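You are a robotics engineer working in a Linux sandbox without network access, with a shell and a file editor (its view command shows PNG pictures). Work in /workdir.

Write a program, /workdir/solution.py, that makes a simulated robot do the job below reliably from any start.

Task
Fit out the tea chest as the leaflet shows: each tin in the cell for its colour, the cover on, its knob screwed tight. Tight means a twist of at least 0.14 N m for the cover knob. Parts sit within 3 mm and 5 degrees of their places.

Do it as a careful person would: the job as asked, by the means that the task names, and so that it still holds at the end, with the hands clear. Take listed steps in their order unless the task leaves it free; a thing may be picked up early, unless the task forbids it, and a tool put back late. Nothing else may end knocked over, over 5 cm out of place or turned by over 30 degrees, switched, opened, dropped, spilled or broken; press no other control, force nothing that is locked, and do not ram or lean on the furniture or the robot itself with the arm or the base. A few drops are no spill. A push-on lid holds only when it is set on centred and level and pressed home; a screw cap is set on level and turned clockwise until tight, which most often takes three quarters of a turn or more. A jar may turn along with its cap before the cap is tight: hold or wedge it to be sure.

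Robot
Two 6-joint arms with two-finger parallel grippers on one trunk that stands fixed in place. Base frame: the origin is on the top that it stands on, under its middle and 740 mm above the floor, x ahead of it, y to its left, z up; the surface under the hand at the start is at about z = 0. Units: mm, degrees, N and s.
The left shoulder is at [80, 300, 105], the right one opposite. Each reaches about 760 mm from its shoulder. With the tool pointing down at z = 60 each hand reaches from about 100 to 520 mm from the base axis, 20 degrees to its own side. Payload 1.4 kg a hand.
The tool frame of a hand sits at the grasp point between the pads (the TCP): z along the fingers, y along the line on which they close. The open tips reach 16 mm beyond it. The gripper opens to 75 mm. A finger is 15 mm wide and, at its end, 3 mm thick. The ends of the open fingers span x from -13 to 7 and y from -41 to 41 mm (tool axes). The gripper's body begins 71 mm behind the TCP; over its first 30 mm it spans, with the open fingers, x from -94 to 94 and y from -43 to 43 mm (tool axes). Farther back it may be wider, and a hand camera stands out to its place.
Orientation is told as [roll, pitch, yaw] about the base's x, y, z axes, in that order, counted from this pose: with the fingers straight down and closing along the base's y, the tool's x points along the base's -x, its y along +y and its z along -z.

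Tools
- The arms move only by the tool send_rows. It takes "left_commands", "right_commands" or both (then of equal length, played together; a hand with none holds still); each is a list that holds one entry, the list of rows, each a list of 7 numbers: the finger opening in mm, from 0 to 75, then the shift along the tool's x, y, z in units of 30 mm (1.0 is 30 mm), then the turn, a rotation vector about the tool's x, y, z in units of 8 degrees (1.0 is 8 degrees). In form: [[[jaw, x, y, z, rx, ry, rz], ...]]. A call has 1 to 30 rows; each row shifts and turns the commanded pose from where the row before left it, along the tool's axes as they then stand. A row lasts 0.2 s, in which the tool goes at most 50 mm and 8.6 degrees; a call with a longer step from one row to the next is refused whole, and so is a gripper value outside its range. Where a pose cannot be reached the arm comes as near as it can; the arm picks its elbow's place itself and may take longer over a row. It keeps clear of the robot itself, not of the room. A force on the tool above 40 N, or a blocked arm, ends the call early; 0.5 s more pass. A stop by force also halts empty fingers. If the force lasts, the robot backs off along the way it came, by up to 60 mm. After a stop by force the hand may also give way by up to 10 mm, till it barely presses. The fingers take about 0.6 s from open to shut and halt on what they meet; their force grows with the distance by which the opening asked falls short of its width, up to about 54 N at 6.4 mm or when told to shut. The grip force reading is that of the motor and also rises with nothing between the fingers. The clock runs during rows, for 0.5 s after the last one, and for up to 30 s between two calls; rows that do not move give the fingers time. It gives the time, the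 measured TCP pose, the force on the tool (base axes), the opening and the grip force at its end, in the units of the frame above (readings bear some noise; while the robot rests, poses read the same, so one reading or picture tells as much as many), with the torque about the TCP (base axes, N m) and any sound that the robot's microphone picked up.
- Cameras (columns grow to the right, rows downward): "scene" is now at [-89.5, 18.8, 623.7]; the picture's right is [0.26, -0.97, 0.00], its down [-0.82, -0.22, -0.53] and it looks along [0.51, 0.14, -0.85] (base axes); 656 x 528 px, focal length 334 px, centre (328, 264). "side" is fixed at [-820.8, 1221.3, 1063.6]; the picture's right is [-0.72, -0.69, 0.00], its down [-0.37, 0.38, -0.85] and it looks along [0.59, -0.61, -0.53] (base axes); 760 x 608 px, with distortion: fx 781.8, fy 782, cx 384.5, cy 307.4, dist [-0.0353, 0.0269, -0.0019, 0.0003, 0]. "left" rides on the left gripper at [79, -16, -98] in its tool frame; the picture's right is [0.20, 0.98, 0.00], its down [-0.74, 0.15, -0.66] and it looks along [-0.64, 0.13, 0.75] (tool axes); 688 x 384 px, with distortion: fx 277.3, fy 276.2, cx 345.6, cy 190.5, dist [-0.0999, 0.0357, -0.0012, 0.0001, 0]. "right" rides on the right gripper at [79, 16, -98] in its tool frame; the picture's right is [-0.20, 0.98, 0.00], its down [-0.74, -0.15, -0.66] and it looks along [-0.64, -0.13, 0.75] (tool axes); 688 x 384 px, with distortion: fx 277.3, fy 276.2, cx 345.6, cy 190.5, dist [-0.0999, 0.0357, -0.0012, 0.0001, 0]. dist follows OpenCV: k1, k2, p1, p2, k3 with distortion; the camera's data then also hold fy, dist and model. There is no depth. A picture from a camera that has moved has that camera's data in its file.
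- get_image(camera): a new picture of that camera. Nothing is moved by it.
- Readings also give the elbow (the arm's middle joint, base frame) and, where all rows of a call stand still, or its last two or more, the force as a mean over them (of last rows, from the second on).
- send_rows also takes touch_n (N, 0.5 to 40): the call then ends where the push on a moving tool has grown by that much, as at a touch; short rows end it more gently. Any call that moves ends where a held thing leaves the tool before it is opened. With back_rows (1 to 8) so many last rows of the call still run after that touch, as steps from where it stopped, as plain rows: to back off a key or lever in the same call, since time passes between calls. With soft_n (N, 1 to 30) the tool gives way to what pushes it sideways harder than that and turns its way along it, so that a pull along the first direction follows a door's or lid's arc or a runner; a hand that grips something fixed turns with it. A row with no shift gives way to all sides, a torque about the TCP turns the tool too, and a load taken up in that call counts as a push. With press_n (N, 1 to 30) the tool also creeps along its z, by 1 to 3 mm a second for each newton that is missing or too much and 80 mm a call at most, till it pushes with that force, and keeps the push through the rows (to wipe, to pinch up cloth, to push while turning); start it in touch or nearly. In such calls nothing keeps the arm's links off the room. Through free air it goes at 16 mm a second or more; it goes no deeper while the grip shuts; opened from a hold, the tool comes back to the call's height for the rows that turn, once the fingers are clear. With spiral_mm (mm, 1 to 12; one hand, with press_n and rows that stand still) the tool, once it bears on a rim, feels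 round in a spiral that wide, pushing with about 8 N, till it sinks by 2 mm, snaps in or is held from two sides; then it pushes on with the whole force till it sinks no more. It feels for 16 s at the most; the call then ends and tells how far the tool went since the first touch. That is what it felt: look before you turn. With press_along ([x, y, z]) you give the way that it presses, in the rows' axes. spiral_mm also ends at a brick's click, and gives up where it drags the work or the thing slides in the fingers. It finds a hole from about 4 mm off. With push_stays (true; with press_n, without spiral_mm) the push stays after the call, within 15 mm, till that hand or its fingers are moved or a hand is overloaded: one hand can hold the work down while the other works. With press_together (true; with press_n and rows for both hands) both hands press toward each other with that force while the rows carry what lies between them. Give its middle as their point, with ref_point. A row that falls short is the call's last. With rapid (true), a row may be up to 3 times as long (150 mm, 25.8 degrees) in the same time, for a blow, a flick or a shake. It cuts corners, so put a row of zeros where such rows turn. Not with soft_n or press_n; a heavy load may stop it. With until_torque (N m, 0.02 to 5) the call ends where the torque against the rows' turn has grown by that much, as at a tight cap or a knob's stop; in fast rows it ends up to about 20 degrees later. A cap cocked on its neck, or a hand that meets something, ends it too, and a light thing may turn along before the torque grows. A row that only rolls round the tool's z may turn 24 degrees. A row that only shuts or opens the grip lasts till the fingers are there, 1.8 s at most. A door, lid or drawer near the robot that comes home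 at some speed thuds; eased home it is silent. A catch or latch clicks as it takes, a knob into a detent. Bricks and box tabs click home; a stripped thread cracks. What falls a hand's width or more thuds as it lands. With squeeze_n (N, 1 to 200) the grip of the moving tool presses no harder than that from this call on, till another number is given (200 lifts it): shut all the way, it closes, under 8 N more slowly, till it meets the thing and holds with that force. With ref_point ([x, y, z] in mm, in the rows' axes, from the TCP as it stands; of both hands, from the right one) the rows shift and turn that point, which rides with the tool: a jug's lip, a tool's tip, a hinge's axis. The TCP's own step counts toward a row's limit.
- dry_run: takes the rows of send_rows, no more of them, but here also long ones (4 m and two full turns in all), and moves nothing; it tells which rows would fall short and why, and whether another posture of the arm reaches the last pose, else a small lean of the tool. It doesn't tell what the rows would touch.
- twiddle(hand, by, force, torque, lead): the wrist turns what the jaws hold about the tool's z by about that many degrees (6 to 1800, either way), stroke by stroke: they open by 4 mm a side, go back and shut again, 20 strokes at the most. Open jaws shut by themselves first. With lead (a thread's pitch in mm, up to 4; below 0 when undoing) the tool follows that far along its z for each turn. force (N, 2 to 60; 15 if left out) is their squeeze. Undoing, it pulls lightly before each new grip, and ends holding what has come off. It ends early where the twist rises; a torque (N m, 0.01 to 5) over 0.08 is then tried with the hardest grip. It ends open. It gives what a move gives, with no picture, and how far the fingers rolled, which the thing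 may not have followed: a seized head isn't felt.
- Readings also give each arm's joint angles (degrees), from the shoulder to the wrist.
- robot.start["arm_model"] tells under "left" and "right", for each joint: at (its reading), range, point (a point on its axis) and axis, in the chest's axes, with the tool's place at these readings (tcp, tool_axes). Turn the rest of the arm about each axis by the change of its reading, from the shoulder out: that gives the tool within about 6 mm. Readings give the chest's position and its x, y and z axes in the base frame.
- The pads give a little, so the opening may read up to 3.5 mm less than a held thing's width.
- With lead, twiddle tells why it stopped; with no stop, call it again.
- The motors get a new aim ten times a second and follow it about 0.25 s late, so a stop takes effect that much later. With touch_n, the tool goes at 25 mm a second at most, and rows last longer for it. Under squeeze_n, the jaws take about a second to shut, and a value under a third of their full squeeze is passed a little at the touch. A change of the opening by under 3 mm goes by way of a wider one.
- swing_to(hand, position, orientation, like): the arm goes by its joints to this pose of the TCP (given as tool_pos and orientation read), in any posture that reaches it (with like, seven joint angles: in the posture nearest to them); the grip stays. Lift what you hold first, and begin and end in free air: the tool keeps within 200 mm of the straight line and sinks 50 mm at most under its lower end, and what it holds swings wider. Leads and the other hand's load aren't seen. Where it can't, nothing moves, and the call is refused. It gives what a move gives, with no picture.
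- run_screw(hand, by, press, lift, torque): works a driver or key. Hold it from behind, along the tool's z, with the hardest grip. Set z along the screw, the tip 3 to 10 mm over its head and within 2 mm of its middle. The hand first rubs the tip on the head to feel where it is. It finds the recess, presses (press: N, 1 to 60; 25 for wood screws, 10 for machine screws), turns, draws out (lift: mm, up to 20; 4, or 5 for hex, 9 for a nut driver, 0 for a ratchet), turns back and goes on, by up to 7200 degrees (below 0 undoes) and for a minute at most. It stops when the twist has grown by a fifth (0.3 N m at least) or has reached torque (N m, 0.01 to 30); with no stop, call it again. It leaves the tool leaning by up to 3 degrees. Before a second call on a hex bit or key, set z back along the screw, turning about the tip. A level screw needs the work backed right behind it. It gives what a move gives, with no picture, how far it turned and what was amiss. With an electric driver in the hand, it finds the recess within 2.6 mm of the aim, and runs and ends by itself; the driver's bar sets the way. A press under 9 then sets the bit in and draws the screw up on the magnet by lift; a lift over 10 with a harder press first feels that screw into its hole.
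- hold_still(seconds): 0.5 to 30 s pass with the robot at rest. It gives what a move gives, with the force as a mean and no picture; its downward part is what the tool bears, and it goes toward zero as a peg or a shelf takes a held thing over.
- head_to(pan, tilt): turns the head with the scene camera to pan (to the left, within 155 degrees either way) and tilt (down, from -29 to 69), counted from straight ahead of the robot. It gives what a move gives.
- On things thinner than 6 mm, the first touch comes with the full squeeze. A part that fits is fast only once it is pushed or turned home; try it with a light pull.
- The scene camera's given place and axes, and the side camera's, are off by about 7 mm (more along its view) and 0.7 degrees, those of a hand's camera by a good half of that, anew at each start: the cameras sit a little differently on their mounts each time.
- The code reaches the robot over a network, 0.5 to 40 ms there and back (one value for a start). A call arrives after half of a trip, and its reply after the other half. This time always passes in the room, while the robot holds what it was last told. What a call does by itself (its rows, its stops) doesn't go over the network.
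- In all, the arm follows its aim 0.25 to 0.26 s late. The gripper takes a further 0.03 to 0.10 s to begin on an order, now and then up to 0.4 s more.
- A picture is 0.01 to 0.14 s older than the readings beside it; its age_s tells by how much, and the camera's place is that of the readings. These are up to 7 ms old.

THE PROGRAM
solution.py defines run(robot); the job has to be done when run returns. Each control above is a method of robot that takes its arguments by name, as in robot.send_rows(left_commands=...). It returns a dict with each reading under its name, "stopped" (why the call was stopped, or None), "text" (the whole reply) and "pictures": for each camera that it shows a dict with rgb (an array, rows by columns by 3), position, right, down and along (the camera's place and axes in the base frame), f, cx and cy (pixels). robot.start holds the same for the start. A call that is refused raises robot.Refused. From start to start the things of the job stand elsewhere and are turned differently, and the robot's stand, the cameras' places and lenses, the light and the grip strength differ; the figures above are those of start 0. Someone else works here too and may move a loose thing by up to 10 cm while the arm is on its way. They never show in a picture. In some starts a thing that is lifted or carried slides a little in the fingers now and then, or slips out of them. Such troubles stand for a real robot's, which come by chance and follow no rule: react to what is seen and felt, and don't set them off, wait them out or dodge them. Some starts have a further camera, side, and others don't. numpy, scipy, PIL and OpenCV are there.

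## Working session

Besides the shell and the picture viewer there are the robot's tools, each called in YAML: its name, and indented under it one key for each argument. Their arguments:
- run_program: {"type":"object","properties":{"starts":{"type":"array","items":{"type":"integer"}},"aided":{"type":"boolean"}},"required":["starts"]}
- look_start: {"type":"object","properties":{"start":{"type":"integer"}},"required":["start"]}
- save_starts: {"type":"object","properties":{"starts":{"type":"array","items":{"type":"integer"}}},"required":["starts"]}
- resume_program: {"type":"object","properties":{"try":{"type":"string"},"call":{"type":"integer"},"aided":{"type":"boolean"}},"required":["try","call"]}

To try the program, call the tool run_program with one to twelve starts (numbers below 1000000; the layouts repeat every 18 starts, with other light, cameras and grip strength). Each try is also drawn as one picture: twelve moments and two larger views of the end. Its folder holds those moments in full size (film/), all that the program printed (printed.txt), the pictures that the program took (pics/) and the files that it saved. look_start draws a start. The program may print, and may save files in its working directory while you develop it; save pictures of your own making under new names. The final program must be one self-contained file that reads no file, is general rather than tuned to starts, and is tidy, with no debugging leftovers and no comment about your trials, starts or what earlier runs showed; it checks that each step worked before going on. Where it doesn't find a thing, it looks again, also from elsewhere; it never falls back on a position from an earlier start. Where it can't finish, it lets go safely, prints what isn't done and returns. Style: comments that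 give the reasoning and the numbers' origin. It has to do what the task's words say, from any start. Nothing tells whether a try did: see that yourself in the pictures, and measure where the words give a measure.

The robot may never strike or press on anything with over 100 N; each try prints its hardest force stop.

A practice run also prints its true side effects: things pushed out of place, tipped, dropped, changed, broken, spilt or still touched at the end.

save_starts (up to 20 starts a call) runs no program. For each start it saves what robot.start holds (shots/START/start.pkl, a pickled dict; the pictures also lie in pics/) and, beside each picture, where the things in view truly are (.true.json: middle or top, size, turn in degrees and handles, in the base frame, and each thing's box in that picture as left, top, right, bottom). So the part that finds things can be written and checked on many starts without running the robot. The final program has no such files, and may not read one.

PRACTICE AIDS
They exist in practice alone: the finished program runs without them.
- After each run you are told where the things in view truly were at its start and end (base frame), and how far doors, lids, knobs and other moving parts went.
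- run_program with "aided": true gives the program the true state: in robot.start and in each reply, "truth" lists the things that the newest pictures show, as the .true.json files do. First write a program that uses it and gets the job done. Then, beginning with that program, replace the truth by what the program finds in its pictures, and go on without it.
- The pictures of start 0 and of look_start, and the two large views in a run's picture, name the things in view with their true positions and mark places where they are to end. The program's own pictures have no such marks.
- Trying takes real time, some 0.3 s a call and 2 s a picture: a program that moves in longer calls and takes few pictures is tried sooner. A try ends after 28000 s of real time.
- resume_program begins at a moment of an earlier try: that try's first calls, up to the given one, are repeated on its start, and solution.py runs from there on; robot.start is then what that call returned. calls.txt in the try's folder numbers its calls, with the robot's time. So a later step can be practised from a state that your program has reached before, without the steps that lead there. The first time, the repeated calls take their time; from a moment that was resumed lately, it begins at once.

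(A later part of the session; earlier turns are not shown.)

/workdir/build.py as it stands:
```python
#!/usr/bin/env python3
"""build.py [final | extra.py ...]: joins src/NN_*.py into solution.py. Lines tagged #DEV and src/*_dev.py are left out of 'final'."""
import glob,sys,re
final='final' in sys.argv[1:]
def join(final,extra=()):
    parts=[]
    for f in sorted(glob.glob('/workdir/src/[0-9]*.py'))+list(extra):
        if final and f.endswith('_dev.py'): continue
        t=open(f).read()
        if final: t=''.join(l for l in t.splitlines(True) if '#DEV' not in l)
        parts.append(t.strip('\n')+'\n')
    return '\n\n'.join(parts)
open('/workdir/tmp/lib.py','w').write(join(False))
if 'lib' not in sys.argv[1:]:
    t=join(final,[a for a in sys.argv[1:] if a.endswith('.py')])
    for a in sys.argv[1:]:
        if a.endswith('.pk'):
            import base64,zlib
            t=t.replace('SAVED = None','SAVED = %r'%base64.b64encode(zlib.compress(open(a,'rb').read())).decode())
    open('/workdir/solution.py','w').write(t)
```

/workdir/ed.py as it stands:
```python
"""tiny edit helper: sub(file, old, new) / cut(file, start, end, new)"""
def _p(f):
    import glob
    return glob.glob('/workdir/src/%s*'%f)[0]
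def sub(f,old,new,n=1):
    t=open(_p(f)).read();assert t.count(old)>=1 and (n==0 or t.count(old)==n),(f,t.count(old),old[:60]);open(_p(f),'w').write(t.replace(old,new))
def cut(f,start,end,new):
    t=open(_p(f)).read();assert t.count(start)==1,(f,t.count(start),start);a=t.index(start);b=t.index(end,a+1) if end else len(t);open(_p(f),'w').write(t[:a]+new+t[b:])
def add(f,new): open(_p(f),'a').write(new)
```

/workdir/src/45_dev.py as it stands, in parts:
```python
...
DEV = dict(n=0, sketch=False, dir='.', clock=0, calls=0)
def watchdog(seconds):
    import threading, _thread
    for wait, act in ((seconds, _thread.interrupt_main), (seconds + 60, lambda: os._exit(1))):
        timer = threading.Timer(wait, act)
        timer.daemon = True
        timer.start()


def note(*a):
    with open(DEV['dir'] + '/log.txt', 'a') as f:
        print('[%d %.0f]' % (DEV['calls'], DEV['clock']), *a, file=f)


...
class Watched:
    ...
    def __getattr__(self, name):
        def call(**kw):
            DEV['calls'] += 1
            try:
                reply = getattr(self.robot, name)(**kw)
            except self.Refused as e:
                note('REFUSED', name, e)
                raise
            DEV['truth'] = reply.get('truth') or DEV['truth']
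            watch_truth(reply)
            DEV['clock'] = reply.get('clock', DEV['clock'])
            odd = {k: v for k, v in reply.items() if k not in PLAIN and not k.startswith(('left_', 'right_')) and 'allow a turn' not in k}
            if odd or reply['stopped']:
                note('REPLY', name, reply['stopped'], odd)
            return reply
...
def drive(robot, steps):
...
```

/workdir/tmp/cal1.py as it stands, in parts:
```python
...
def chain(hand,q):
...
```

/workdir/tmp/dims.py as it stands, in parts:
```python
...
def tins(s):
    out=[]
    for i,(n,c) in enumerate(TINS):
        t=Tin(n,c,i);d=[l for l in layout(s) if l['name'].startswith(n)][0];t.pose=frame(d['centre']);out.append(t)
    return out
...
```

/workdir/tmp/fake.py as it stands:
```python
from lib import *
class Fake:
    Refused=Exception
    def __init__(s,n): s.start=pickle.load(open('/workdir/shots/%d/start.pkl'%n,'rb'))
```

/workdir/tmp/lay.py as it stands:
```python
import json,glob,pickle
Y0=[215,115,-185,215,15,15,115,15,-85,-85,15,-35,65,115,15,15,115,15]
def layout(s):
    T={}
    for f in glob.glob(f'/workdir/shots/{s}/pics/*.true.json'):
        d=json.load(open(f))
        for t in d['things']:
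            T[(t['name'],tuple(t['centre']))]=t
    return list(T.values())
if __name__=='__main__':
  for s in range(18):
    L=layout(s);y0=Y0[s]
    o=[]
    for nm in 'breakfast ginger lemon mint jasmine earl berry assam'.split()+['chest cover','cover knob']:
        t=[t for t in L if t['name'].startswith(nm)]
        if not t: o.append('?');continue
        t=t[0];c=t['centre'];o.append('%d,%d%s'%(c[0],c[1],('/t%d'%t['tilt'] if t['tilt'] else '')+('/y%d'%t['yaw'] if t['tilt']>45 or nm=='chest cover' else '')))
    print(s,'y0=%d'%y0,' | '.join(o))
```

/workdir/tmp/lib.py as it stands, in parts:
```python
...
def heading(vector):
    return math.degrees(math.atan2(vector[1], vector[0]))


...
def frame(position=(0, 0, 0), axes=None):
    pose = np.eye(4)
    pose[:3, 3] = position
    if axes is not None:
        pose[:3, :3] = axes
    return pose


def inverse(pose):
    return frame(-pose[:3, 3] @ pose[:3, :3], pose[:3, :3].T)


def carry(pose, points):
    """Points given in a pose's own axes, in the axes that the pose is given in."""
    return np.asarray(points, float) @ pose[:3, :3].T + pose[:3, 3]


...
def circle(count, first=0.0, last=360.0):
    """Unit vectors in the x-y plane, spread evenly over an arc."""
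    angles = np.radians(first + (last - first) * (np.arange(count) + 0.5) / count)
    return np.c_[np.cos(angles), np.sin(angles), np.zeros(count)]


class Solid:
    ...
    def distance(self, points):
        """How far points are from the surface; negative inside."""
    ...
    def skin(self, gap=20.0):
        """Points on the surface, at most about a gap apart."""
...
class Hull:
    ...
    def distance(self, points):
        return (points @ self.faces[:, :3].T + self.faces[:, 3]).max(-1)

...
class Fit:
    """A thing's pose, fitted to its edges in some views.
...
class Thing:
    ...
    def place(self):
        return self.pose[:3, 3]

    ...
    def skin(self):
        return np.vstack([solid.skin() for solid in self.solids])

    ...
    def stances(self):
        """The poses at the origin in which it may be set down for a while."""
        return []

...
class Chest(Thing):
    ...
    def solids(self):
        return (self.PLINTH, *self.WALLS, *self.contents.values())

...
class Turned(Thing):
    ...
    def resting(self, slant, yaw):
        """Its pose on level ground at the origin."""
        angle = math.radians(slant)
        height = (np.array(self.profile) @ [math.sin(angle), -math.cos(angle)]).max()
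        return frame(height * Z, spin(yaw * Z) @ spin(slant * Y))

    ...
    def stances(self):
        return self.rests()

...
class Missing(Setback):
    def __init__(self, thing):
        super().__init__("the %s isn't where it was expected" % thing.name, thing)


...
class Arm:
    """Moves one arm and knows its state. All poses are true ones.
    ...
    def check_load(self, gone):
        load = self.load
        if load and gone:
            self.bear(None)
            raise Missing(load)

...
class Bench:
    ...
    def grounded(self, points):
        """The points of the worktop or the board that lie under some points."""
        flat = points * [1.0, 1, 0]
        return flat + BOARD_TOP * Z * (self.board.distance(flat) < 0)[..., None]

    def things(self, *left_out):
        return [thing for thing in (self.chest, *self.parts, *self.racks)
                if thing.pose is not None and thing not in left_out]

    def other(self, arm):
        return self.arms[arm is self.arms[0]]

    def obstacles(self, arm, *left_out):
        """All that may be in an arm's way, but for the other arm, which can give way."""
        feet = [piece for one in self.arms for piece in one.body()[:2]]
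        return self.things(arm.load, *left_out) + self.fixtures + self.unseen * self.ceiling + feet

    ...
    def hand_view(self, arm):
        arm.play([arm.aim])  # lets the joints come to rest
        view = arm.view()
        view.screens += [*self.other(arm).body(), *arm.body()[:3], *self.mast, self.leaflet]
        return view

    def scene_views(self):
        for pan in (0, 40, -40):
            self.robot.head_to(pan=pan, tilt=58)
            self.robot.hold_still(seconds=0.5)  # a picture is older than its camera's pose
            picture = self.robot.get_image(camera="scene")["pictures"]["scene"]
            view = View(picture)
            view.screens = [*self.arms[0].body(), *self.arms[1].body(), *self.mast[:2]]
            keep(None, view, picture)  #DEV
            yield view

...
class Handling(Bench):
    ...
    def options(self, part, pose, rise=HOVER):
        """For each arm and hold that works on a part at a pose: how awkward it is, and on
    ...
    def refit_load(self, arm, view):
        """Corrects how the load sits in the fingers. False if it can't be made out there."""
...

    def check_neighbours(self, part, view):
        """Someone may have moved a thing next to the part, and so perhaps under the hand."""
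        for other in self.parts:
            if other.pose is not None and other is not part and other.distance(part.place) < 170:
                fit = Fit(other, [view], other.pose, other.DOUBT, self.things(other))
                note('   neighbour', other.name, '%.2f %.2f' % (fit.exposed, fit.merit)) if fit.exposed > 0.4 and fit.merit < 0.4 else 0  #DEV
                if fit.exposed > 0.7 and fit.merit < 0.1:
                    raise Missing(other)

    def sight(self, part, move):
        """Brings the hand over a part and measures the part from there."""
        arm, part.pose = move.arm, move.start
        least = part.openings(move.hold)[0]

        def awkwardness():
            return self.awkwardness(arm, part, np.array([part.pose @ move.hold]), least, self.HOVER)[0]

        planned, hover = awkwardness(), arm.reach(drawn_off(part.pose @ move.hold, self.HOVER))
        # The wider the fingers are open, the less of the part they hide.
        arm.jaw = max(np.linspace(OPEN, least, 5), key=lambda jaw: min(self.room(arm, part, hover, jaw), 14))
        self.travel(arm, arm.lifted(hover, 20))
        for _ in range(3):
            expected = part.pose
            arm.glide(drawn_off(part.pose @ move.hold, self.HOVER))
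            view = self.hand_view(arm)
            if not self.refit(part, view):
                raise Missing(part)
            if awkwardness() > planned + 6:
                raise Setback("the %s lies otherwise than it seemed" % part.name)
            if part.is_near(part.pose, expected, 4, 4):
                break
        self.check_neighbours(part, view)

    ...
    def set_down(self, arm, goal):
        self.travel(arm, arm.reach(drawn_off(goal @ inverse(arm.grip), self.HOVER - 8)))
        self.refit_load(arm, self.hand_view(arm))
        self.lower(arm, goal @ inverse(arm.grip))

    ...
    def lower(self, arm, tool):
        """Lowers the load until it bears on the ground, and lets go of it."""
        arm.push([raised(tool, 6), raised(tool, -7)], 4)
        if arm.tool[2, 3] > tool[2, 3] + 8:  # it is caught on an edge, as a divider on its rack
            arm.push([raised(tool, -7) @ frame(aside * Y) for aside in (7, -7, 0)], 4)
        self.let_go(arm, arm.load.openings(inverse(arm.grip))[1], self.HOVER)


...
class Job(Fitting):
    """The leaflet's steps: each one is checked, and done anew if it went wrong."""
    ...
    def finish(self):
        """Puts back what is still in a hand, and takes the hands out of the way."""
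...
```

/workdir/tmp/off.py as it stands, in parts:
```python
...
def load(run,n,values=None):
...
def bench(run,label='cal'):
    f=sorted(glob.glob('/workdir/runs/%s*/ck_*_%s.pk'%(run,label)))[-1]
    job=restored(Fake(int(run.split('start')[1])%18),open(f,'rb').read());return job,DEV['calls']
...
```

```bash
cd /workdir && cat > tmp/x.py <<'EOF'
from ed import *
cut('70','    def check_neighbours(self, part, view):','    def sight(self, part, move):','''    def check_neighbours(self, part, close_view):
        """Someone may have moved a thing that stood near the part, and so perhaps under the
        hand. Those that the hand's camera can't see are looked at with the head."""
        unchecked = [other for other in self.things(part) if other.stances() and other.distance(part.place) < 170]
        views = itertools.chain([close_view], self.scene_views([heading(part.place - self.mast[-1].place)]))
        for view, doubt in zip(views, ([3, 3, 2, 3, 3, 2], [8, 8, 4, 3, 3, 2])):
            fits = [Fit(other, [view], other.pose, doubt, self.things(other)) for other in unchecked]
            note('   neighbours', view is close_view, *['%s %.2f %.2f' % (fit.thing.name[:3], fit.exposed, fit.merit) for fit in fits])  #DEV
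            for fit in fits:
                if fit.exposed > 0.6 and fit.merit < 0.1:
                    raise Missing(fit.thing)
            unchecked = [fit.thing for fit in fits if fit.exposed <= 0.6 and fit.merit < fit.thing.ENOUGH]
            if not unchecked:
                break

''')
sub('70','''        self.refit_load(arm, self.hand_view(arm))
        self.lower(arm, goal @ inverse(arm.grip))''','''        view = self.hand_view(arm)
        self.refit_load(arm, view)
        self.check_neighbours(arm.load, view)
        self.lower(arm, goal @ inverse(arm.grip))''')
sub('60','''    def scene_views(self):
        for pan in (0, 40, -40):''','''    def scene_views(self, pans=(0, 40, -40)):
        for pan in pans:''')
EOF
PYTHONPATH=. python3 tmp/x.py && ./build.py lib && cat > tmp/m1.py <<'EOF'
from off import *
import sys
watchdog(500)
DEV['dir']='/tmp'
rng=np.random.default_rng(int(sys.argv[1]))
res=[]
for run in sys.argv[2:]:
    job,_=bench(run,'shortdivider3')
    job.mishaps=[]
    poses={t:t.pose for t in job.tins}
    for k in range(22):
        i=rng.integers(8);tin=job.tins[i]
        for j,t in enumerate(job.tins): t.pose=poses[t] if j>=i else None
        obs=[o for o in job.obstacles(job.arms[0],tin) if o not in (job.worktop,job.board) and o.name!="arm's plate"]
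        p=poses[tin][:3,3]*[1,1,0];p=p+(job.chest.place-p)*[1,1,0]*rng.uniform(0,.3)
        a=rng.uniform(0,360);d=circle(1,a,a)[0];rest=tin.resting(90,a+90+180*rng.integers(2))
        last=None
        for s in np.arange(0,rng.uniform(30,170),2):
            pose=frame(job.grounded(p+s*d))@rest;sk=carry(pose,tin.solids[0].skin(10))
            if min(o.distance(sk).min() for o in obs)<1 or pose[2,3]<26 and job.board.distance(sk).min()<0 and last is not None:
                if last is not None: break
                continue
            if pose[2,3]<26 and job.board.distance(sk).min()<0: continue
            last=pose
        if last is None: continue
        tin.pose=last
        o=job.options(tin,last);c=min([v[0] for v in o.values()],default=np.inf)
        if c==np.inf:
            for t in job.tins:
                if t is not tin:t.pose=None
            o=job.options(tin,last);c2=min([v[0] for v in o.values()],default=np.inf)
            sk=carry(last,tin.solids[0].skin(10));near=min(obs,key=lambda o:o.distance(sk).min() if o.pose is not None else 1e9)
            print(run,last[:3,3].round(),round(heading(last[:3,2])),'alone %.0f'%c2,near.name,round(near.distance(sk).min()))
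            res.append(2 if c2==np.inf else 1)
        else: res.append(0)
print(np.bincount(res))
EOF
cd tmp; export OMP_NUM_THREADS=1; (time python3 m1.py 1 035_start54 035_start55 035_start57 035_start59 035_start61 033_start44 > m1a.txt 2>&1 &  python3 m1.py 2 035_start49 035_start50 035_start51 033_start22 033_start42 033_start45 > m1b.txt 2>&1; wait); cat m1a.txt m1b.txt
```

```text
035_start59 [  94. -215.   24.] -40 alone inf arm 10
035_start61 [ 129. -355.   24.] -98 alone inf arm 2
[116   0   2]
[124]
real	1m50.760s
user	1m48.604s
sys	0m0.761s
```

```bash
cd /workdir && cat > tmp/e3.py <<'EOF'
def run(robot):
    def steps(job):
        rng = np.random.default_rng(int(abs(job.arms[0].calibration.values[0]) * 1e4))
        drop = [t for t in job.tins if rng.random() < 0.35] + [job.cover, job.knob]
        old = Arm.play

        def play(self, aims, **how):
            if self.load in drop and len(aims) > 6:
                drop.remove(self.load)
                k = rng.integers(1, min(len(aims), 16))
                old(self, aims[:k])
                note('DEVDROP', self.load.name, k, len(aims), self.load.place.round())
                load, self.load = self.load, None
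                self.jaw = min(75, self.opening + 25)
                old(self, [aims[k]] * 3)
                self.jaw = 0
                old(self, [aims[k]] * 4)
                self.load = load
                self.check_load(True)
            old(self, aims, **how)
        Arm.play = play
        Job.screw_knob = lambda self: None
        try:
            for p in job.parts:
                if p not in job.done:
                    job.fit(p)
        except Setback as e:
            note('NOT DONE', e)
        job.finish()
    drive(robot, steps)
EOF
./build.py tmp/e3.py; sed -i 's/"SETBACK|/"DEVDROP|SETBACK|/' sm; (for i in $(seq 170); do sleep 10; ps -eo rss,args --sort=-rss | awk 'NR>1&&NR<7{printf "%d ",$1/1024}'; echo; done > tmp/mem.txt 2>&1 &)
```

```text
(no output)
```

run_program:
  starts: [62,70,53,74,58]
  aided: true

```text
start 62: the program ran to its end; ended at 1765 s after 1109 calls; force stops 1, the hardest at 40 N; side effects: none; picture: runs/036_start62/film.png
truly, at the start (base frame, mm): long divider middle [478.0, -85.0, 27.0], turned -90.0 degrees; short divider middle [248.0, 215.0, 27.0], turned -90.0 degrees; short divider middle [293.0, 215.0, 27.0], turned -90.0 degrees; short divider middle [338.0, 215.0, 27.0], turned -90.0 degrees; breakfast tea tin middle [156.0, -296.0, 35.0], turned 164.0 degrees; ginger tea tin middle [461.0, -277.0, 43.0], turned -85.0 degrees; lemon tea tin middle [352.0, -374.0, 43.0], turned -53.0 degrees; mint tea tin middle [368.0, -567.0, 24.0], turned -180.0 degrees; jasmine tea tin middle [182.0, -94.0, 39.0], turned -121.0 degrees; earl grey tea tin middle [567.0, -400.0, 24.0], turned -93.0 degrees; berry tea tin middle [445.0, -487.0, 43.0], turned 173.0 degrees; assam tea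 tin middle [122.0, -195.0, 35.0], turned 104.0 degrees; chest cover middle [534.0, 248.0, 55.0], turned 4.0 degrees; cover knob middle [205.0, 108.0, 24.0], turned -156.0 degrees; prep board middle [363.0, -85.0, 11.0], turned -90.0 degrees; tea chest middle [338.0, -85.0, 33.0], turned -90.0 degrees
truly, at the end (base frame, mm): long divider middle [338.0, -86.0, 37.0], turned -90.0 degrees; short divider middle [338.0, -87.0, 37.0], turned 0.0 degrees; short divider middle [338.0, -30.0, 37.0], turned 0.0 degrees; short divider middle [337.0, -142.0, 37.0], turned 0.0 degrees; breakfast tea tin middle [366.0, -2.0, 53.0], turned 115.0 degrees; ginger tea tin middle [365.0, -58.0, 53.0], turned 84.0 degrees; lemon tea tin middle [365.0, -116.0, 53.0], turned -62.0 degrees; mint tea tin middle [366.0, -169.0, 53.0], turned 9.0 degrees; jasmine tea tin middle [310.0, -2.0, 53.0], turned 46.0 degrees; earl grey tea tin middle [311.0, -58.0, 53.0], turned 28.0 degrees; berry tea tin middle [309.0, -115.0, 53.0], turned -107.0 degrees; assam tea tin middle [310.0, -170.0, 53.0], turned 44.0 degrees; chest cover middle [339.0, -87.0, 66.0], turned -90.0 degrees; cover knob middle [339.0, -87.0, 123.0], turned 77.0 degrees; tea chest middle [338.0, -86.0, 33.0], turned -90.0 degrees; prep board middle [363.0, -85.0, 11.0], turned -90.0 degrees

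start 70: the program ran to its end; ended at 1413 s after 930 calls; force stops 0; side effects: none; picture: runs/036_start70/film.png
truly, at the start (base frame, mm): long divider middle [478.0, 115.0, 27.0], turned -90.0 degrees; short divider middle [248.0, 415.0, 27.0], turned -90.0 degrees; short divider middle [293.0, 415.0, 27.0], turned -90.0 degrees; short divider middle [338.0, 415.0, 27.0], turned -90.0 degrees; breakfast tea tin middle [243.0, -367.0, 35.0], turned -14.0 degrees; ginger tea tin middle [91.0, -100.0, 35.0], turned 4.0 degrees; lemon tea tin middle [357.0, -150.0, 43.0], turned 20.0 degrees; mint tea tin middle [185.0, -125.0, 40.0], turned -101.0 degrees; jasmine tea tin middle [379.0, -265.0, 43.0], turned -89.0 degrees; earl grey tea tin middle [261.0, -241.0, 43.0], turned -46.0 degrees; berry tea tin middle [150.0, -4.0, 24.0], turned 84.0 degrees; assam tea tin middle [341.0, -379.0, 35.0], turned -171.0 degrees; chest cover middle [502.0, 444.0, 56.0], turned 161.0 degrees; cover knob middle [75.0, 143.0, 16.0], turned 21.0 degrees; sugar pot middle [155.0, 867.0, 26.0], turned -125.0 degrees; sugar pot lid middle [255.0, 867.0, 15.0], turned -90.0 degrees
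truly, at the end (base frame, mm): long divider middle [338.0, 115.0, 37.0], turned -90.0 degrees; short divider middle [338.0, 171.0, 37.0], turned 180.0 degrees; short divider middle [338.0, 115.0, 37.0], turned -180.0 degrees; short divider middle [338.0, 59.0, 37.0], turned -180.0 degrees; breakfast tea tin middle [365.0, 198.0, 53.0], turned 13.0 degrees; ginger tea tin middle [366.0, 144.0, 53.0], turned -26.0 degrees; lemon tea tin middle [365.0, 87.0, 53.0], turned -178.0 degrees; mint tea tin middle [367.0, 31.0, 53.0], turned -169.0 degrees; jasmine tea tin middle [310.0, 199.0, 53.0], turned -3.0 degrees; earl grey tea tin middle [311.0, 144.0, 53.0], turned 19.0 degrees; berry tea tin middle [311.0, 87.0, 53.0], turned 22.0 degrees; assam tea tin middle [310.0, 30.0, 53.0], turned -10.0 degrees; chest cover middle [338.0, 114.0, 66.0], turned 90.0 degrees; cover knob middle [338.0, 114.0, 123.0], turned 131.0 degrees; tea chest middle [338.0, 115.0, 33.0], turned -90.0 degrees; prep board middle [363.0, 115.0, 11.0], turned -90.0 degrees

start 53: the program ran to its end; ended at 2710 s after 1909 calls; force stops 0; side effects: tc tin3 on the floor; picture: runs/036_start53/film.png
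truly, at the start (base frame, mm): long divider middle [478.0, 15.0, 27.0], turned -90.0 degrees; short divider middle [248.0, 315.0, 27.0], turned -90.0 degrees; short divider middle [293.0, 315.0, 27.0], turned -90.0 degrees; short divider middle [338.0, 315.0, 27.0], turned -90.0 degrees; breakfast tea tin middle [177.0, -313.0, 39.0], turned -112.0 degrees; ginger tea tin middle [266.0, -327.0, 43.0], turned 31.0 degrees; lemon tea tin middle [347.0, -356.0, 43.0], turned -157.0 degrees; mint tea tin middle [332.0, -480.0, 35.0], turned -134.0 degrees; jasmine tea tin middle [128.0, -89.0, 35.0], turned -46.0 degrees; earl grey tea tin middle [440.0, -200.0, 43.0], turned -95.0 degrees; berry tea tin middle [213.0, -438.0, 39.0], turned 82.0 degrees; assam tea tin middle [482.0, -277.0, 43.0], turned 177.0 degrees; chest cover middle [500.0, 340.0, 56.0], turned -177.0 degrees; cover knob middle [414.0, 211.0, 24.0], turned 64.0 degrees; prep board middle [363.0, 15.0, 11.0], turned -90.0 degrees; tea chest middle [338.0, 15.0, 33.0], turned -90.0 degrees
truly, at the end (base frame, mm): long divider middle [338.0, 15.0, 37.0], turned -90.0 degrees; short divider middle [338.0, -41.0, 37.0], turned -180.0 degrees; short divider middle [338.0, 15.0, 37.0], turned -180.0 degrees; short divider middle [338.0, 71.0, 37.0], turned -180.0 degrees; breakfast tea tin middle [366.0, 99.0, 53.0], turned 116.0 degrees; ginger tea tin middle [366.0, 44.0, 53.0], turned 133.0 degrees; lemon tea tin middle [365.0, -12.0, 53.0], turned 36.0 degrees; mint tea tin middle [8.0, -607.0, -716.0], turned -92.0 degrees; jasmine tea tin middle [128.0, -89.0, 35.0], turned -46.0 degrees; earl grey tea tin middle [440.0, -200.0, 43.0], turned -95.0 degrees; berry tea tin middle [213.0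, -439.0, 39.0], turned 81.0 degrees; assam tea tin middle [482.0, -277.0, 43.0], turned 177.0 degrees; chest cover middle [500.0, 340.0, 56.0], turned -177.0 degrees; cover knob middle [414.0, 211.0, 24.0], turned 64.0 degrees; tea chest middle [338.0, 15.0, 33.0], turned -90.0 degrees; prep board middle [363.0, 15.0, 11.0], turned -90.0 degrees

start 74: the program ran to its end; ended at 1130 s after 809 calls; force stops 0; side effects: none; picture: runs/036_start74/film.png
truly, at the start (base frame, mm): long divider middle [478.0, -185.0, 27.0], turned -90.0 degrees; short divider middle [248.0, 115.0, 27.0], turned -90.0 degrees; short divider middle [293.0, 115.0, 27.0], turned -90.0 degrees; short divider middle [338.0, 115.0, 27.0], turned -90.0 degrees; breakfast tea tin middle [427.0, -544.0, 43.0], turned 105.0 degrees; ginger tea tin middle [215.0, -332.0, 43.0], turned -119.0 degrees; lemon tea tin middle [153.0, -605.0, 24.0], turned 88.0 degrees; mint tea tin middle [315.0, -571.0, 43.0], turned 118.0 degrees; jasmine tea tin middle [515.0, -482.0, 43.0], turned -5.0 degrees; earl grey tea tin middle [155.0, -512.0, 24.0], turned 89.0 degrees; berry tea tin middle [257.0, -413.0, 43.0], turned 38.0 degrees; assam tea tin middle [415.0, -453.0, 43.0], turned -27.0 degrees; chest cover middle [443.0, 107.0, 56.0], turned -90.0 degrees; cover knob middle [86.0, -91.0, 16.0], turned 54.0 degrees; tea chest middle [338.0, -185.0, 33.0], turned -90.0 degrees; prep board middle [363.0, -185.0, 11.0], turned -90.0 degrees
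truly, at the end (base frame, mm): long divider middle [337.0, -185.0, 37.0], turned 90.0 degrees; short divider middle [338.0, -242.0, 37.0], turned 180.0 degrees; short divider middle [338.0, -185.0, 37.0], turned 180.0 degrees; short divider middle [338.0, -129.0, 37.0], turned -180.0 degrees; breakfast tea tin middle [366.0, -102.0, 53.0], turned -163.0 degrees; ginger tea tin middle [365.0, -159.0, 53.0], turned 5.0 degrees; lemon tea tin middle [365.0, -213.0, 53.0], turned -24.0 degrees; mint tea tin middle [365.0, -269.0, 53.0], turned 165.0 degrees; jasmine tea tin middle [309.0, -102.0, 53.0], turned 39.0 degrees; earl grey tea tin middle [310.0, -157.0, 53.0], turned -40.0 degrees; berry tea tin middle [310.0, -215.0, 53.0], turned 123.0 degrees; assam tea tin middle [309.0, -269.0, 53.0], turned -27.0 degrees; chest cover middle [339.0, -184.0, 66.0], turned -90.0 degrees; cover knob middle [339.0, -184.0, 123.0], turned -93.0 degrees; tea chest middle [338.0, -185.0, 33.0], turned -90.0 degrees; prep board middle [363.0, -185.0, 11.0], turned -90.0 degrees

start 58: the program ran to its end; ended at 1113 s after 774 calls; force stops 0; side effects: none; picture: runs/036_start58/film.png
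truly, at the start (base frame, mm): long divider middle [478.0, 15.0, 27.0], turned -90.0 degrees; short divider middle [248.0, 315.0, 27.0], turned -90.0 degrees; short divider middle [293.0, 315.0, 27.0], turned -90.0 degrees; short divider middle [338.0, 315.0, 27.0], turned -90.0 degrees; breakfast tea tin middle [252.0, -454.0, 35.0], turned 116.0 degrees; ginger tea tin middle [248.0, -205.0, 43.0], turned -147.0 degrees; lemon tea tin middle [262.0, -359.0, 43.0], turned -37.0 degrees; mint tea tin middle [73.0, -116.0, 35.0], turned -175.0 degrees; jasmine tea tin middle [174.0, -160.0, 35.0], turned -28.0 degrees; earl grey tea tin middle [491.0, -151.0, 43.0], turned 75.0 degrees; berry tea tin middle [466.0, -349.0, 43.0], turned 16.0 degrees; assam tea tin middle [353.0, -267.0, 43.0], turned -106.0 degrees; chest cover middle [443.0, 307.0, 56.0], turned -90.0 degrees; cover knob middle [159.0, -116.0, 16.0], turned 15.0 degrees; prep board middle [363.0, 15.0, 11.0], turned -90.0 degrees; tea chest middle [338.0, 15.0, 33.0], turned -90.0 degrees
truly, at the end (base frame, mm): long divider middle [338.0, 15.0, 37.0], turned -90.0 degrees; short divider middle [337.0, 71.0, 37.0], turned -180.0 degrees; short divider middle [338.0, 15.0, 37.0], turned -180.0 degrees; short divider middle [338.0, -42.0, 37.0], turned -180.0 degrees; breakfast tea tin middle [367.0, 98.0, 53.0], turned 104.0 degrees; ginger tea tin middle [366.0, 42.0, 53.0], turned -65.0 degrees; lemon tea tin middle [365.0, -13.0, 53.0], turned 86.0 degrees; mint tea tin middle [366.0, -69.0, 53.0], turned -147.0 degrees; jasmine tea tin middle [310.0, 99.0, 53.0], turned -139.0 degrees; earl grey tea tin middle [310.0, 43.0, 53.0], turned 108.0 degrees; berry tea tin middle [309.0, -14.0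, 53.0], turned 147.0 degrees; assam tea tin middle [310.0, -69.0, 53.0], turned -63.0 degrees; chest cover middle [338.0, 15.0, 66.0], turned -90.0 degrees; cover knob middle [338.0, 15.0, 123.0], turned 67.0 degrees; tea chest middle [338.0, 15.0, 33.0], turned -90.0 degrees; prep board middle [363.0, 15.0, 11.0], turned -90.0 degrees
```

```bash
cd /workdir; H=34 W=125 ./sm 036 | grep -v "confirm" | sed "s/isn't where it was expected/lost/"; awk 'NR%25==0' tmp/mem.txt; tail -qn1 runs/036*/log.txt
```

```text
== 036_start53: [440 598] lemon tin
[453 618] DEVDROP mint tin 5 27 [ 387. -419. 96.]
[455 621] REPLY send_rows None {'heard': 'thud, thud'}
[455 621] SETBACK the mint tin lost [([183, -609, -641], -75, 64)]
[617 857] SETBACK the mint tin lost [([8, -607, -716], -92, 90)]
[779 1096] SETBACK the mint tin lost [([8, -607, -716], -92, 90)]
[939 1325] SETBACK the mint tin lost [([8, -607, -716], -92, 90)]
[1096 1544] SETBACK the mint tin lost [([8, -607, -716], -92, 90)]
[1261 1791] SETBACK the mint tin lost [([8, -607, -716], -92, 90)]
[1423 2018] SETBACK the mint tin lost [([8, -607, -716], -92, 90)]
[1583 2242] SETBACK the mint tin lost [([8, -607, -716], -92, 90)]
[1745 2478] SETBACK the mint tin lost [([8, -607, -716], -92, 90)]
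[1905 2701] SETBACK the mint tin lost [([8, -607, -716], -92, 90)]
[1905 2701] NOT DONE the mint tin lost
== 036_start58: [772 1106] knob real
[315 452] TRUTH moved breakfast tea tin [252, -454, 35] [201, -472, 35] 116 0
[316 453] TRUTH moved breakfast tea tin [201, -472, 35] [192, -475, 35] 116 0
[318 455] SETBACK the breakfast tin lost [([192, -475, 35], 116, 0)]
[379 549] REPLY send_rows stopped in row 5 (right hand): the held thing left the tool {'stopped in row 5 (right hand)': 'the 
[379 549] SETBACK the ginger tin lost [([245, -206, 43], -141, 0)]
[633 899] DEVDROP cover 10 23 [436. 271. 186.]
[634 900] REPLY send_rows None {'heard': 'thud'}
[635 901] SETBACK the cover lost [([431, 265, 61], -93, 2)]
[695 984] DEVDROP knob 5 14 [191. -70. 109.]
[697 987] SETBACK the knob lost [([212, -65, 23], -63, 90)]
== 036_start62: [1107 1762] knob real
[306 420] SETBACK the breakfast tin lies otherwise than it seemed [([156, -296, 35], 164, 0)]
[350 480] DEVDROP ginger tin 6 16 [ 428. -170. 112.]
[352 482] SETBACK the ginger tin lost [([504, -203, 32], 123, 90)]
[385 562] SETBACK something holds the right arm back [([231, -589, 42], -2, 151)]
[391 605] SETBACK something holds the right arm back [([457, -328, 50], -96, 152)]
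[395 638] REPLY send_rows stopped in row 4 (right hand): the force on the tool passed its limit at 40 N (the readings are fro
[395 638] SETBACK the right arm stopped in row 4 (right hand): the force on the tool passed its limit at 40 N (the readings a
[396 640] REPLY send_rows None {'stops so far': '1, the hardest at 40 N'}
[397 643] REPLY send_rows stopped in row 10 (right hand): the held thing left the tool {'stops so far': '1, the hardest at 40
[397 643] SETBACK the ginger tin lost [([500, -244, 43], -153, 180)]
[398 644] REPLY send_rows None {'stops so far': '1, the hardest at 40 N'}
[399 646] REPLY send_rows None {'stops so far': '1, the hardest at 40 N'}
[400 648] REPLY send_rows None {'stops so far': '1, the hardest at 40 N'}
[401 649] REPLY swing_to None {'stops so far': '1, the hardest at 40 N'}
[402 649] REPLY send_rows None {'stops so far': '1, the hardest at 40 N'}
[404 653] REPLY send_rows None {'stops so far': '1, the hardest at 40 N'}
[405 653] REPLY swing_to None {'stops so far': '1, the hardest at 40 N'}
[406 654] REPLY send_rows None {'stops so far': '1, the hardest at 40 N'}
[408 661] REPLY send_rows None {'stops so far': '1, the hardest at 40 N'}
[409 662] REPLY send_rows None {'stops so far': '1, the hardest at 40 N'}
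[410 663] REPLY swing_to None {'stops so far': '1, the hardest at 40 N'}
[411 664] REPLY send_rows None {'stops so far': '1, the hardest at 40 N'}
[413 668] REPLY send_rows None {'stops so far': '1, the hardest at 40 N'}
[414 669] REPLY swing_to None {'stops so far': '1, the hardest at 40 N'}
[415 670] REPLY send_rows None {'stops so far': '1, the hardest at 40 N'}
[417 672] REPLY send_rows None {'stops so far': '1, the hardest at 40 N'}
[418 672] REPLY swing_to None {'stops so far': '1, the hardest at 40 N'}
[419 673] REPLY send_rows None {'stops so far': '1, the hardest at 40 N'}
[421 706] REPLY send_rows None {'stops so far': '1, the hardest at 40 N'}
[422 706] REPLY swing_to None {'stops so far': '1, the hardest at 40 N'}
[423 708] REPLY send_rows None {'stops so far': '1, the hardest at 40 N'}
[424 708] REPLY send_rows None {'stops so far': '1, the hardest at 40 N'}
[426 710] REPLY send_rows None {'stops so far': '1, the hardest at 40 N'}
[427 711] REPLY send_rows None {'stops so far': '1, the hardest at 40 N'}
== 036_start70: [928 1408] knob real
[266 381] SETBACK the short divider 3 lost [([338, 171, 37], -180, 0), ([338, 115, 37], -180, 0), ([33
[332 474] SETBACK the tea chest lost [([367, 197, 106], 12, 0)]
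[538 760] DEVDROP earl grey tin 3 21 [ 279. -199. 98.]
[540 763] SETBACK the earl grey tin lost [([285, -201, 43], -37, 0)]
[614 901] SETBACK the berry tin lies otherwise than it seemed [([254, -111, 32], 77, 90)]
[734 1093] DEVDROP cover 4 27 [500. 454. 109.]
[736 1095] SETBACK the cover lost [([518, 450, 56], 157, 0)]
[765 1139] SETBACK the cover doesn't sit in the fingers as it did [([334, 120, 137], 93, 5)]
[771 1143] SETBACK the cover doesn't sit in the fingers as it did [([335, 118, 139], 92, 5)]
[777 1148] SETBACK the cover doesn't sit in the fingers as it did [([336, 118, 139], 92, 5)]
[839 1244] DEVDROP knob 10 15 [234. 91. 135.]
[841 1247] SETBACK the knob lost [([180, 194, 13], -96, 69)]
[859 1299] SETBACK the knob lies otherwise than it seemed [([180, 194, 13], -96, 69)]
== 036_start74: [807 1126] knob real
[374 532] DEVDROP lemon tin 4 38 [ 165. -581. 112.]
[375 533] REPLY send_rows None {'heard': 'thud'}
[376 534] SETBACK the lemon tin lost [([166, -599, 24], 92, 90)]
[503 687] TRUTH moved assam tea tin [415, -453, 43] [408, -360, 43] -29 0
[567 795] SETBACK the assam tin lost [([257, -413, 43], 38, 0)]
[703 981] DEVDROP cover 6 20 [445. 104. 141.]
[704 982] REPLY send_rows None {'heard': 'thud'}
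[705 983] SETBACK the cover lost [([439, 88, 56], -89, 0)]
[764 1061] DEVDROP knob 8 17 [185. -71. 130.]
[765 1062] REPLY send_rows None {'heard': 'thud'}
[766 1064] SETBACK the knob lost [([206, -95, 24], 46, 0)]
249 245 244 242 222 
378 329 329 329 305 
330 329 329 329 305 
330 329 329 329 305 
330 329 329 329 306 
330 329 306 25 17 
[1909 2710] END real 2165 cpu 459
[774 1113] END real 1156 cpu 216
[1109 1765] END real 1970 cpu 643
[930 1413] END real 1481 cpu 343
[809 1130] END real 1166 cpu 261
```

```bash
cd /workdir && sed -i "s/and 'allow a turn' not in k}/and 'allow a turn' not in k and k != 'stops so far'}/" src/45_dev.py; awk '/^.3[5-9][0-9] /' runs/036_start62/log.txt | grep -v "borne\|settled\|chest \[\|so far.: .1, the hardest at 40 N.}$" | sed 's/  */ /g' | cut -c1-200 | head -44; grep -E "^3(7[0-9]|8[0-9]|9[0-7]) " runs/036_start62/moves.txt | sed 's/  */ /g; s/lag.*F/F/; s/M.*w/w/' | cut -c1-100
```

```text
[350 480] DEVDROP ginger tin 6 16 [ 428. -170. 112.]
[352 482] SETBACK the ginger tin isn't where it was expected [([504.0, -203.0, 32.0], 123.0, 90)]
[353 484] CHECKPOINT recover real 645 cpu 109 mem 378
[365 499] spot ginger tin ('0.52', array([ 494., -198., 31.]), array([ 0.83, 0.56, -0.01]))
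[373 511] spot ginger tin ('0.62', array([ 495., -198., 31.]), array([0.83, 0.56, 0.01]))
[373 511] plan ginger tin 15 26.3 right (array([ 207., -577., 24.]), array([-0.98, -0.21, 0. ])) tilt 105 [ 5. 0. -28.] [ 11. 33. 81. 52. 84. -24.] [-55. 18. 104. 65. 104. 112.]
[378 547] refit ginger tin [-1.5 -0.1 0.9 -0.9 -0.2 -0. ] 75 merit 0.74 share 0.74 exposed 1.00 lines 4 [0.74 0.74 0.56 0.55]
[378 547] neighbours True
[380 550] at hold [ 0. -0.6 0.1 0.3 0.1 0.1] 70.0
[381 551] gripped 46.8 [ 0. 0.2 -0. 0. -0. 0.3]
[382 552] CHECKPOINT held ginger tin real 742 cpu 165 mem 378
[385 562] SETBACK something holds the right arm back [([231.0, -589.0, 42.0], -2.0, 151)]
[386 564] CHECKPOINT recover real 750 cpu 165 mem 378
[388 564] load ginger tin [ 0.22 1.19 -4.85 3.72 0.64 0.02] 22 0.32 True w 46.3
[388 564] load ginger tin [ 19.19 -1.37 -13.82 -4.3 19.05 -0.03] 28 0.41 True w 46.3
[388 564] load ginger tin [-1.33 1.43 -3.24 2.88 1.72 0.01] 21 0.33 True w 46.3
[388 564] plan ginger tin 1 29.4 right (array([ 448., -314., 32.]), array([-0.1 , 0.99, 0. ])) tilt 105 [ 5. 0. -28.] [-55. 14. 87. 84. 104. 112.] [ -7. 33. 81. 71. 76. -104.]
[391 605] SETBACK something holds the right arm back [([457.0, -328.0, 50.0], -96.0, 152)]
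[392 606] CHECKPOINT recover real 816 cpu 201 mem 378
[394 607] load ginger tin [ 1.52 1.43 -2.26 0.86 3.68 -0.01] 21 0.32 True w 46.3
[394 607] load ginger tin [11.95 0.91 -5.27 2.66 29.84 -0.02] 22 0.39 True w 46.3
[394 607] load ginger tin [ 3.6 -1.63 0.59 -1.1 2.69 -0. ] 17 0.25 True w 46.3
[394 607] plan ginger tin 1 29.4 right (array([ 448., -314., 32.]), array([-0.1 , 0.99, 0. ])) tilt 105 [ 5. 0. -28.] [ -7. 26. 69. 83. 75. -104.] [ -7. 33. 81. 71. 76. -104.]
[395 638] REPLY send_rows stopped in row 4 (right hand): the force on the tool passed its limit at 40 N (the readings are from after the stop); the commanded pose is now the measured one {'stops so fa
[395 638] SETBACK the right arm stopped in row 4 (right hand): the force on the tool passed its limit at 40 N (the readings are from after the stop); the commanded pose is now the measured one [([456.
[396 640] CHECKPOINT recover real 874 cpu 238 mem 378
[397 643] REPLY send_rows stopped in row 10 (right hand): the held thing left the tool; the commanded pose is now the measured one {'stops so far': '1, the hardest at 40 N', 'stopped in row 10 (right 
[397 643] SETBACK the ginger tin isn't where it was expected [([500.0, -244.0, 43.0], -153.0, 180)]
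[399 646] CHECKPOINT recover real 878 cpu 238 mem 378
370 r at [ 439.7 -120.8 205.9] q [ 24. 22. 60. 78. 105. 76.] F [-3.3 -1.7 -2.3] w 74.6
371 r at [ 439.5 -120.2 207. ] q [ 25. 22. 60. 79. 105. 76.] F [-2.9 -2.1 -1.7] w 74.6
372 r at [ 439.5 -120.2 207. ] q [ 25. 22. 60. 79. 105. 76.] F [-2.4 -1.9 -1.9] w 74.6
374 r at [ 469.9 -212.7 93.3] q [ 11. 32. 70. 65. 84. -24.] F [-1.9 0. -0.2] w 74.6
375 r at [ 469.9 -212.7 93.4] q [ 11. 32. 70. 65. 84. -24.] F [-0.9 -0.2 0.6] w 74.6
376 r at [ 472.4 -213.6 74.3] q [ 11. 32. 74. 61. 84. -24.] F [3.2 1.2 1.7] w 74.6
377 r at [ 472.2 -213.7 73.6] q [ 11. 32. 74. 61. 84. -24.] F [0.2 0. 1. ] w 74.6
379 r at [ 472.3 -213.3 65. ] q [ 11. 33. 75. 59. 84. -23.] F [-0.2 -0.6 0.8] w 69.6
380 r at [ 472.4 -213.5 34. ] q [ 11. 34. 81. 52. 85. -23.] F [ 0.4 -0.4 0.9] w 69.6
381 r at [ 472.3 -213.4 34. ] q [ 11. 34. 81. 52. 85. -23.] F [-0.3 0. 1.4] w 46.8
382 r at [ 472.4 -213.1 63.6] q [ 11. 33. 75. 59. 85. -23.] F [-0.9 0.5 -1. ] w 46.8
383 r at [ 242.3 -577.4 179.6] q [-54. 6. 86. 82. 106. 113.] F [-0.4 0.5 -0.5] w 46.3
384 r at [ 239.8 -573.8 80.9] q [-55. 14. 97. 73. 104. 112.] F [ 1.8 -0.7 14. ] w 46.3
385 r at [ 239.7 -574.1 81.9] q [-55. 14. 97. 73. 104. 112.] F [-0.9 1.3 1.6] w 46.3
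386 r at [ 238.8 -573.3 128. ] q [-55. 14. 87. 84. 104. 112.] F [-1.3 1.4 -2.6] w 46.3
387 r at [ 238.6 -573.8 128. ] q [-55. 14. 87. 84. 104. 112.] F [-0.8 0.5 -1.4] w 46.3
389 r at [ 392.8 -404.7 129.4] q [-16. 25. 71. 84. 81. -64.] F [-3. 1. -2.2] w 46.3
390 r at [ 452.5 -342.6 88.5] q [ -6. 30. 74. 79. 76. -104.] F [-1.3 -0.6 10. ] w 46.3
391 r at [ 452.3 -342.5 89.4] q [ -6. 30. 74. 79. 76. -104.] F [-2.8 -0.3 0. ] w 46.3
392 r at [ 453. -341.4 132.2] q [ -7. 26. 69. 83. 75. -104.] F [ 4.3 -1. 0.3] w 46.3
393 r at [ 452.8 -341.3 132.2] q [ -7. 26. 69. 83. 75. -104.] F [ 3. -0.9 0.6] w 46.3
395 r at [ 451.8 -341. 89.7] q [ -7. 30. 74. 79. 75. -104.] F [-0.3 0. 1.2] w 46.3
396 r at [ 452.5 -341.7 131.8] q [ -7. 27. 69. 83. 75. -104.] F [-5.7 1. -3. ] w 46.3
397 r at [ 480.8 -229.3 93.8] q [ 10. 29. 74. 59. 88. -27.] F [ 0.1 -0.1 -0.5] w 0.0
```

```bash
cd /workdir && grep -E "^.(266|332|33[3-9]|76[0-5]|771|777|78[0-9]|8[01][0-9]) " runs/036_start70/log.txt | grep -v "borne\|settled\|CHECK" | sed 's/  */ /g' | cut -c1-130 | head -40; C=2 S=1.1 ./pv 036_start70 266 332 765 777
```

```text
[266 381] SETBACK the short divider 3 isn't where it was expected [([338.0, 171.0, 37.0], -180.0, 0), ([338.0, 115.0, 37.0], -180.
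[332 474] load breakfast tin [-1.88 0.61 -1.98 -0.82 -3.21 -0. ] 66 0.88 True w 46.3
[332 474] chest [-2.16 0.03 1.27 0.18 0.06 -0.06] 28 1.00 [0.64 0.38 0.53 0.25 0.23 0.38]
[332 474] SETBACK the tea chest isn't where it was expected [([367.0, 197.0, 106.0], 12.0, 0)]
[335 477] load breakfast tin [-0.38 -0.23 -0.46 0.27 0.88 0. ] 71 0.91 True w 46.3
[765 1139] load cover [ 0.11 2.22 1.53 -0.21 -5.51 -2.7 ] 42 0.30 False w 4.7
[765 1139] load cover [-7.38 6.77 -9.55 3.47 4.01 2.01] 110 0.89 False w 4.7
[765 1139] load cover [-0.05 0.41 -1.97 -0.73 -2.03 0.42] 25 0.17 True w 4.7
[765 1139] SETBACK the cover doesn't sit in the fingers as it did [([334.0, 120.0, 137.0], 93.0, 5)]
[771 1143] load cover [-0.16 2.63 0.35 0.34 -4.8 -2.36] 39 0.28 False w 4.7
[771 1143] load cover [-7.89 7.11 -9.03 3.52 3.98 2.12] 135 0.95 False w 4.7
[771 1143] load cover [-1.58 0.22 -0.61 -1.13 -3.21 -2. ] 37 0.26 False w 4.7
[771 1143] SETBACK the cover doesn't sit in the fingers as it did [([335.0, 118.0, 139.0], 92.0, 5)]
[777 1148] load cover [-0.6 2.66 0.87 0.12 -4.89 -2.14] 38 0.27 False w 4.7
[777 1148] load cover [-7.7 6.97 -9.14 3.47 3.94 2.15] 131 0.94 False w 4.7
[777 1148] load cover [-1.01 -0.66 -0.46 -1.7 -2.97 -2.08] 39 0.27 False w 4.7
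[777 1148] SETBACK the cover doesn't sit in the fingers as it did [([336.0, 118.0, 139.0], 92.0, 5)]
[802 1188] spot cover ('0.81', array([500., 451., 7.]), array([0., 0., 1.]))
[802 1188] plan cover 69 8.3 left home tilt 25 [ -0. 3. 100.] [-20. 32. 66. 59. 76. -39.] [ 30. 4. 101. 59. 69. -58.]
[807 1199] refit cover [-0.4 -1. 0.1 0. 0.1 0.1] 139 merit 0.93 share 0.93 exposed 0.63 lines 0 [0.93]
[807 1199] neighbours True
[809 1202] at hold [ 0.9 0.9 0.4 -0. 0.1 -0.1] 30.0
[810 1203] gripped 4.7 [-2.2 -0.1 -2.7 -0.2 -0.6 0.1]
[815 1214] load cover [ 0.29 2.42 -3.84 0.9 0.03 0.03] 125 0.96 True w 4.7
[815 1214] chest [-0.25 0.33 -1.62 -0.03 0.12 -0.06] 112 0.79 [0.15 0.41 0.36 0.17 0.11 0.1 ]
[819 1217] load cover [-0. 0.19 0.12 0.07 0.02 0.05] 103 0.97 True w 4.7
[819 1217] chest [-0.23 0.7 -0.88 0.3 0.09 0.29] 86 0.76 [0.16 0.37 0.26 0.15 0.12 0.08]
```

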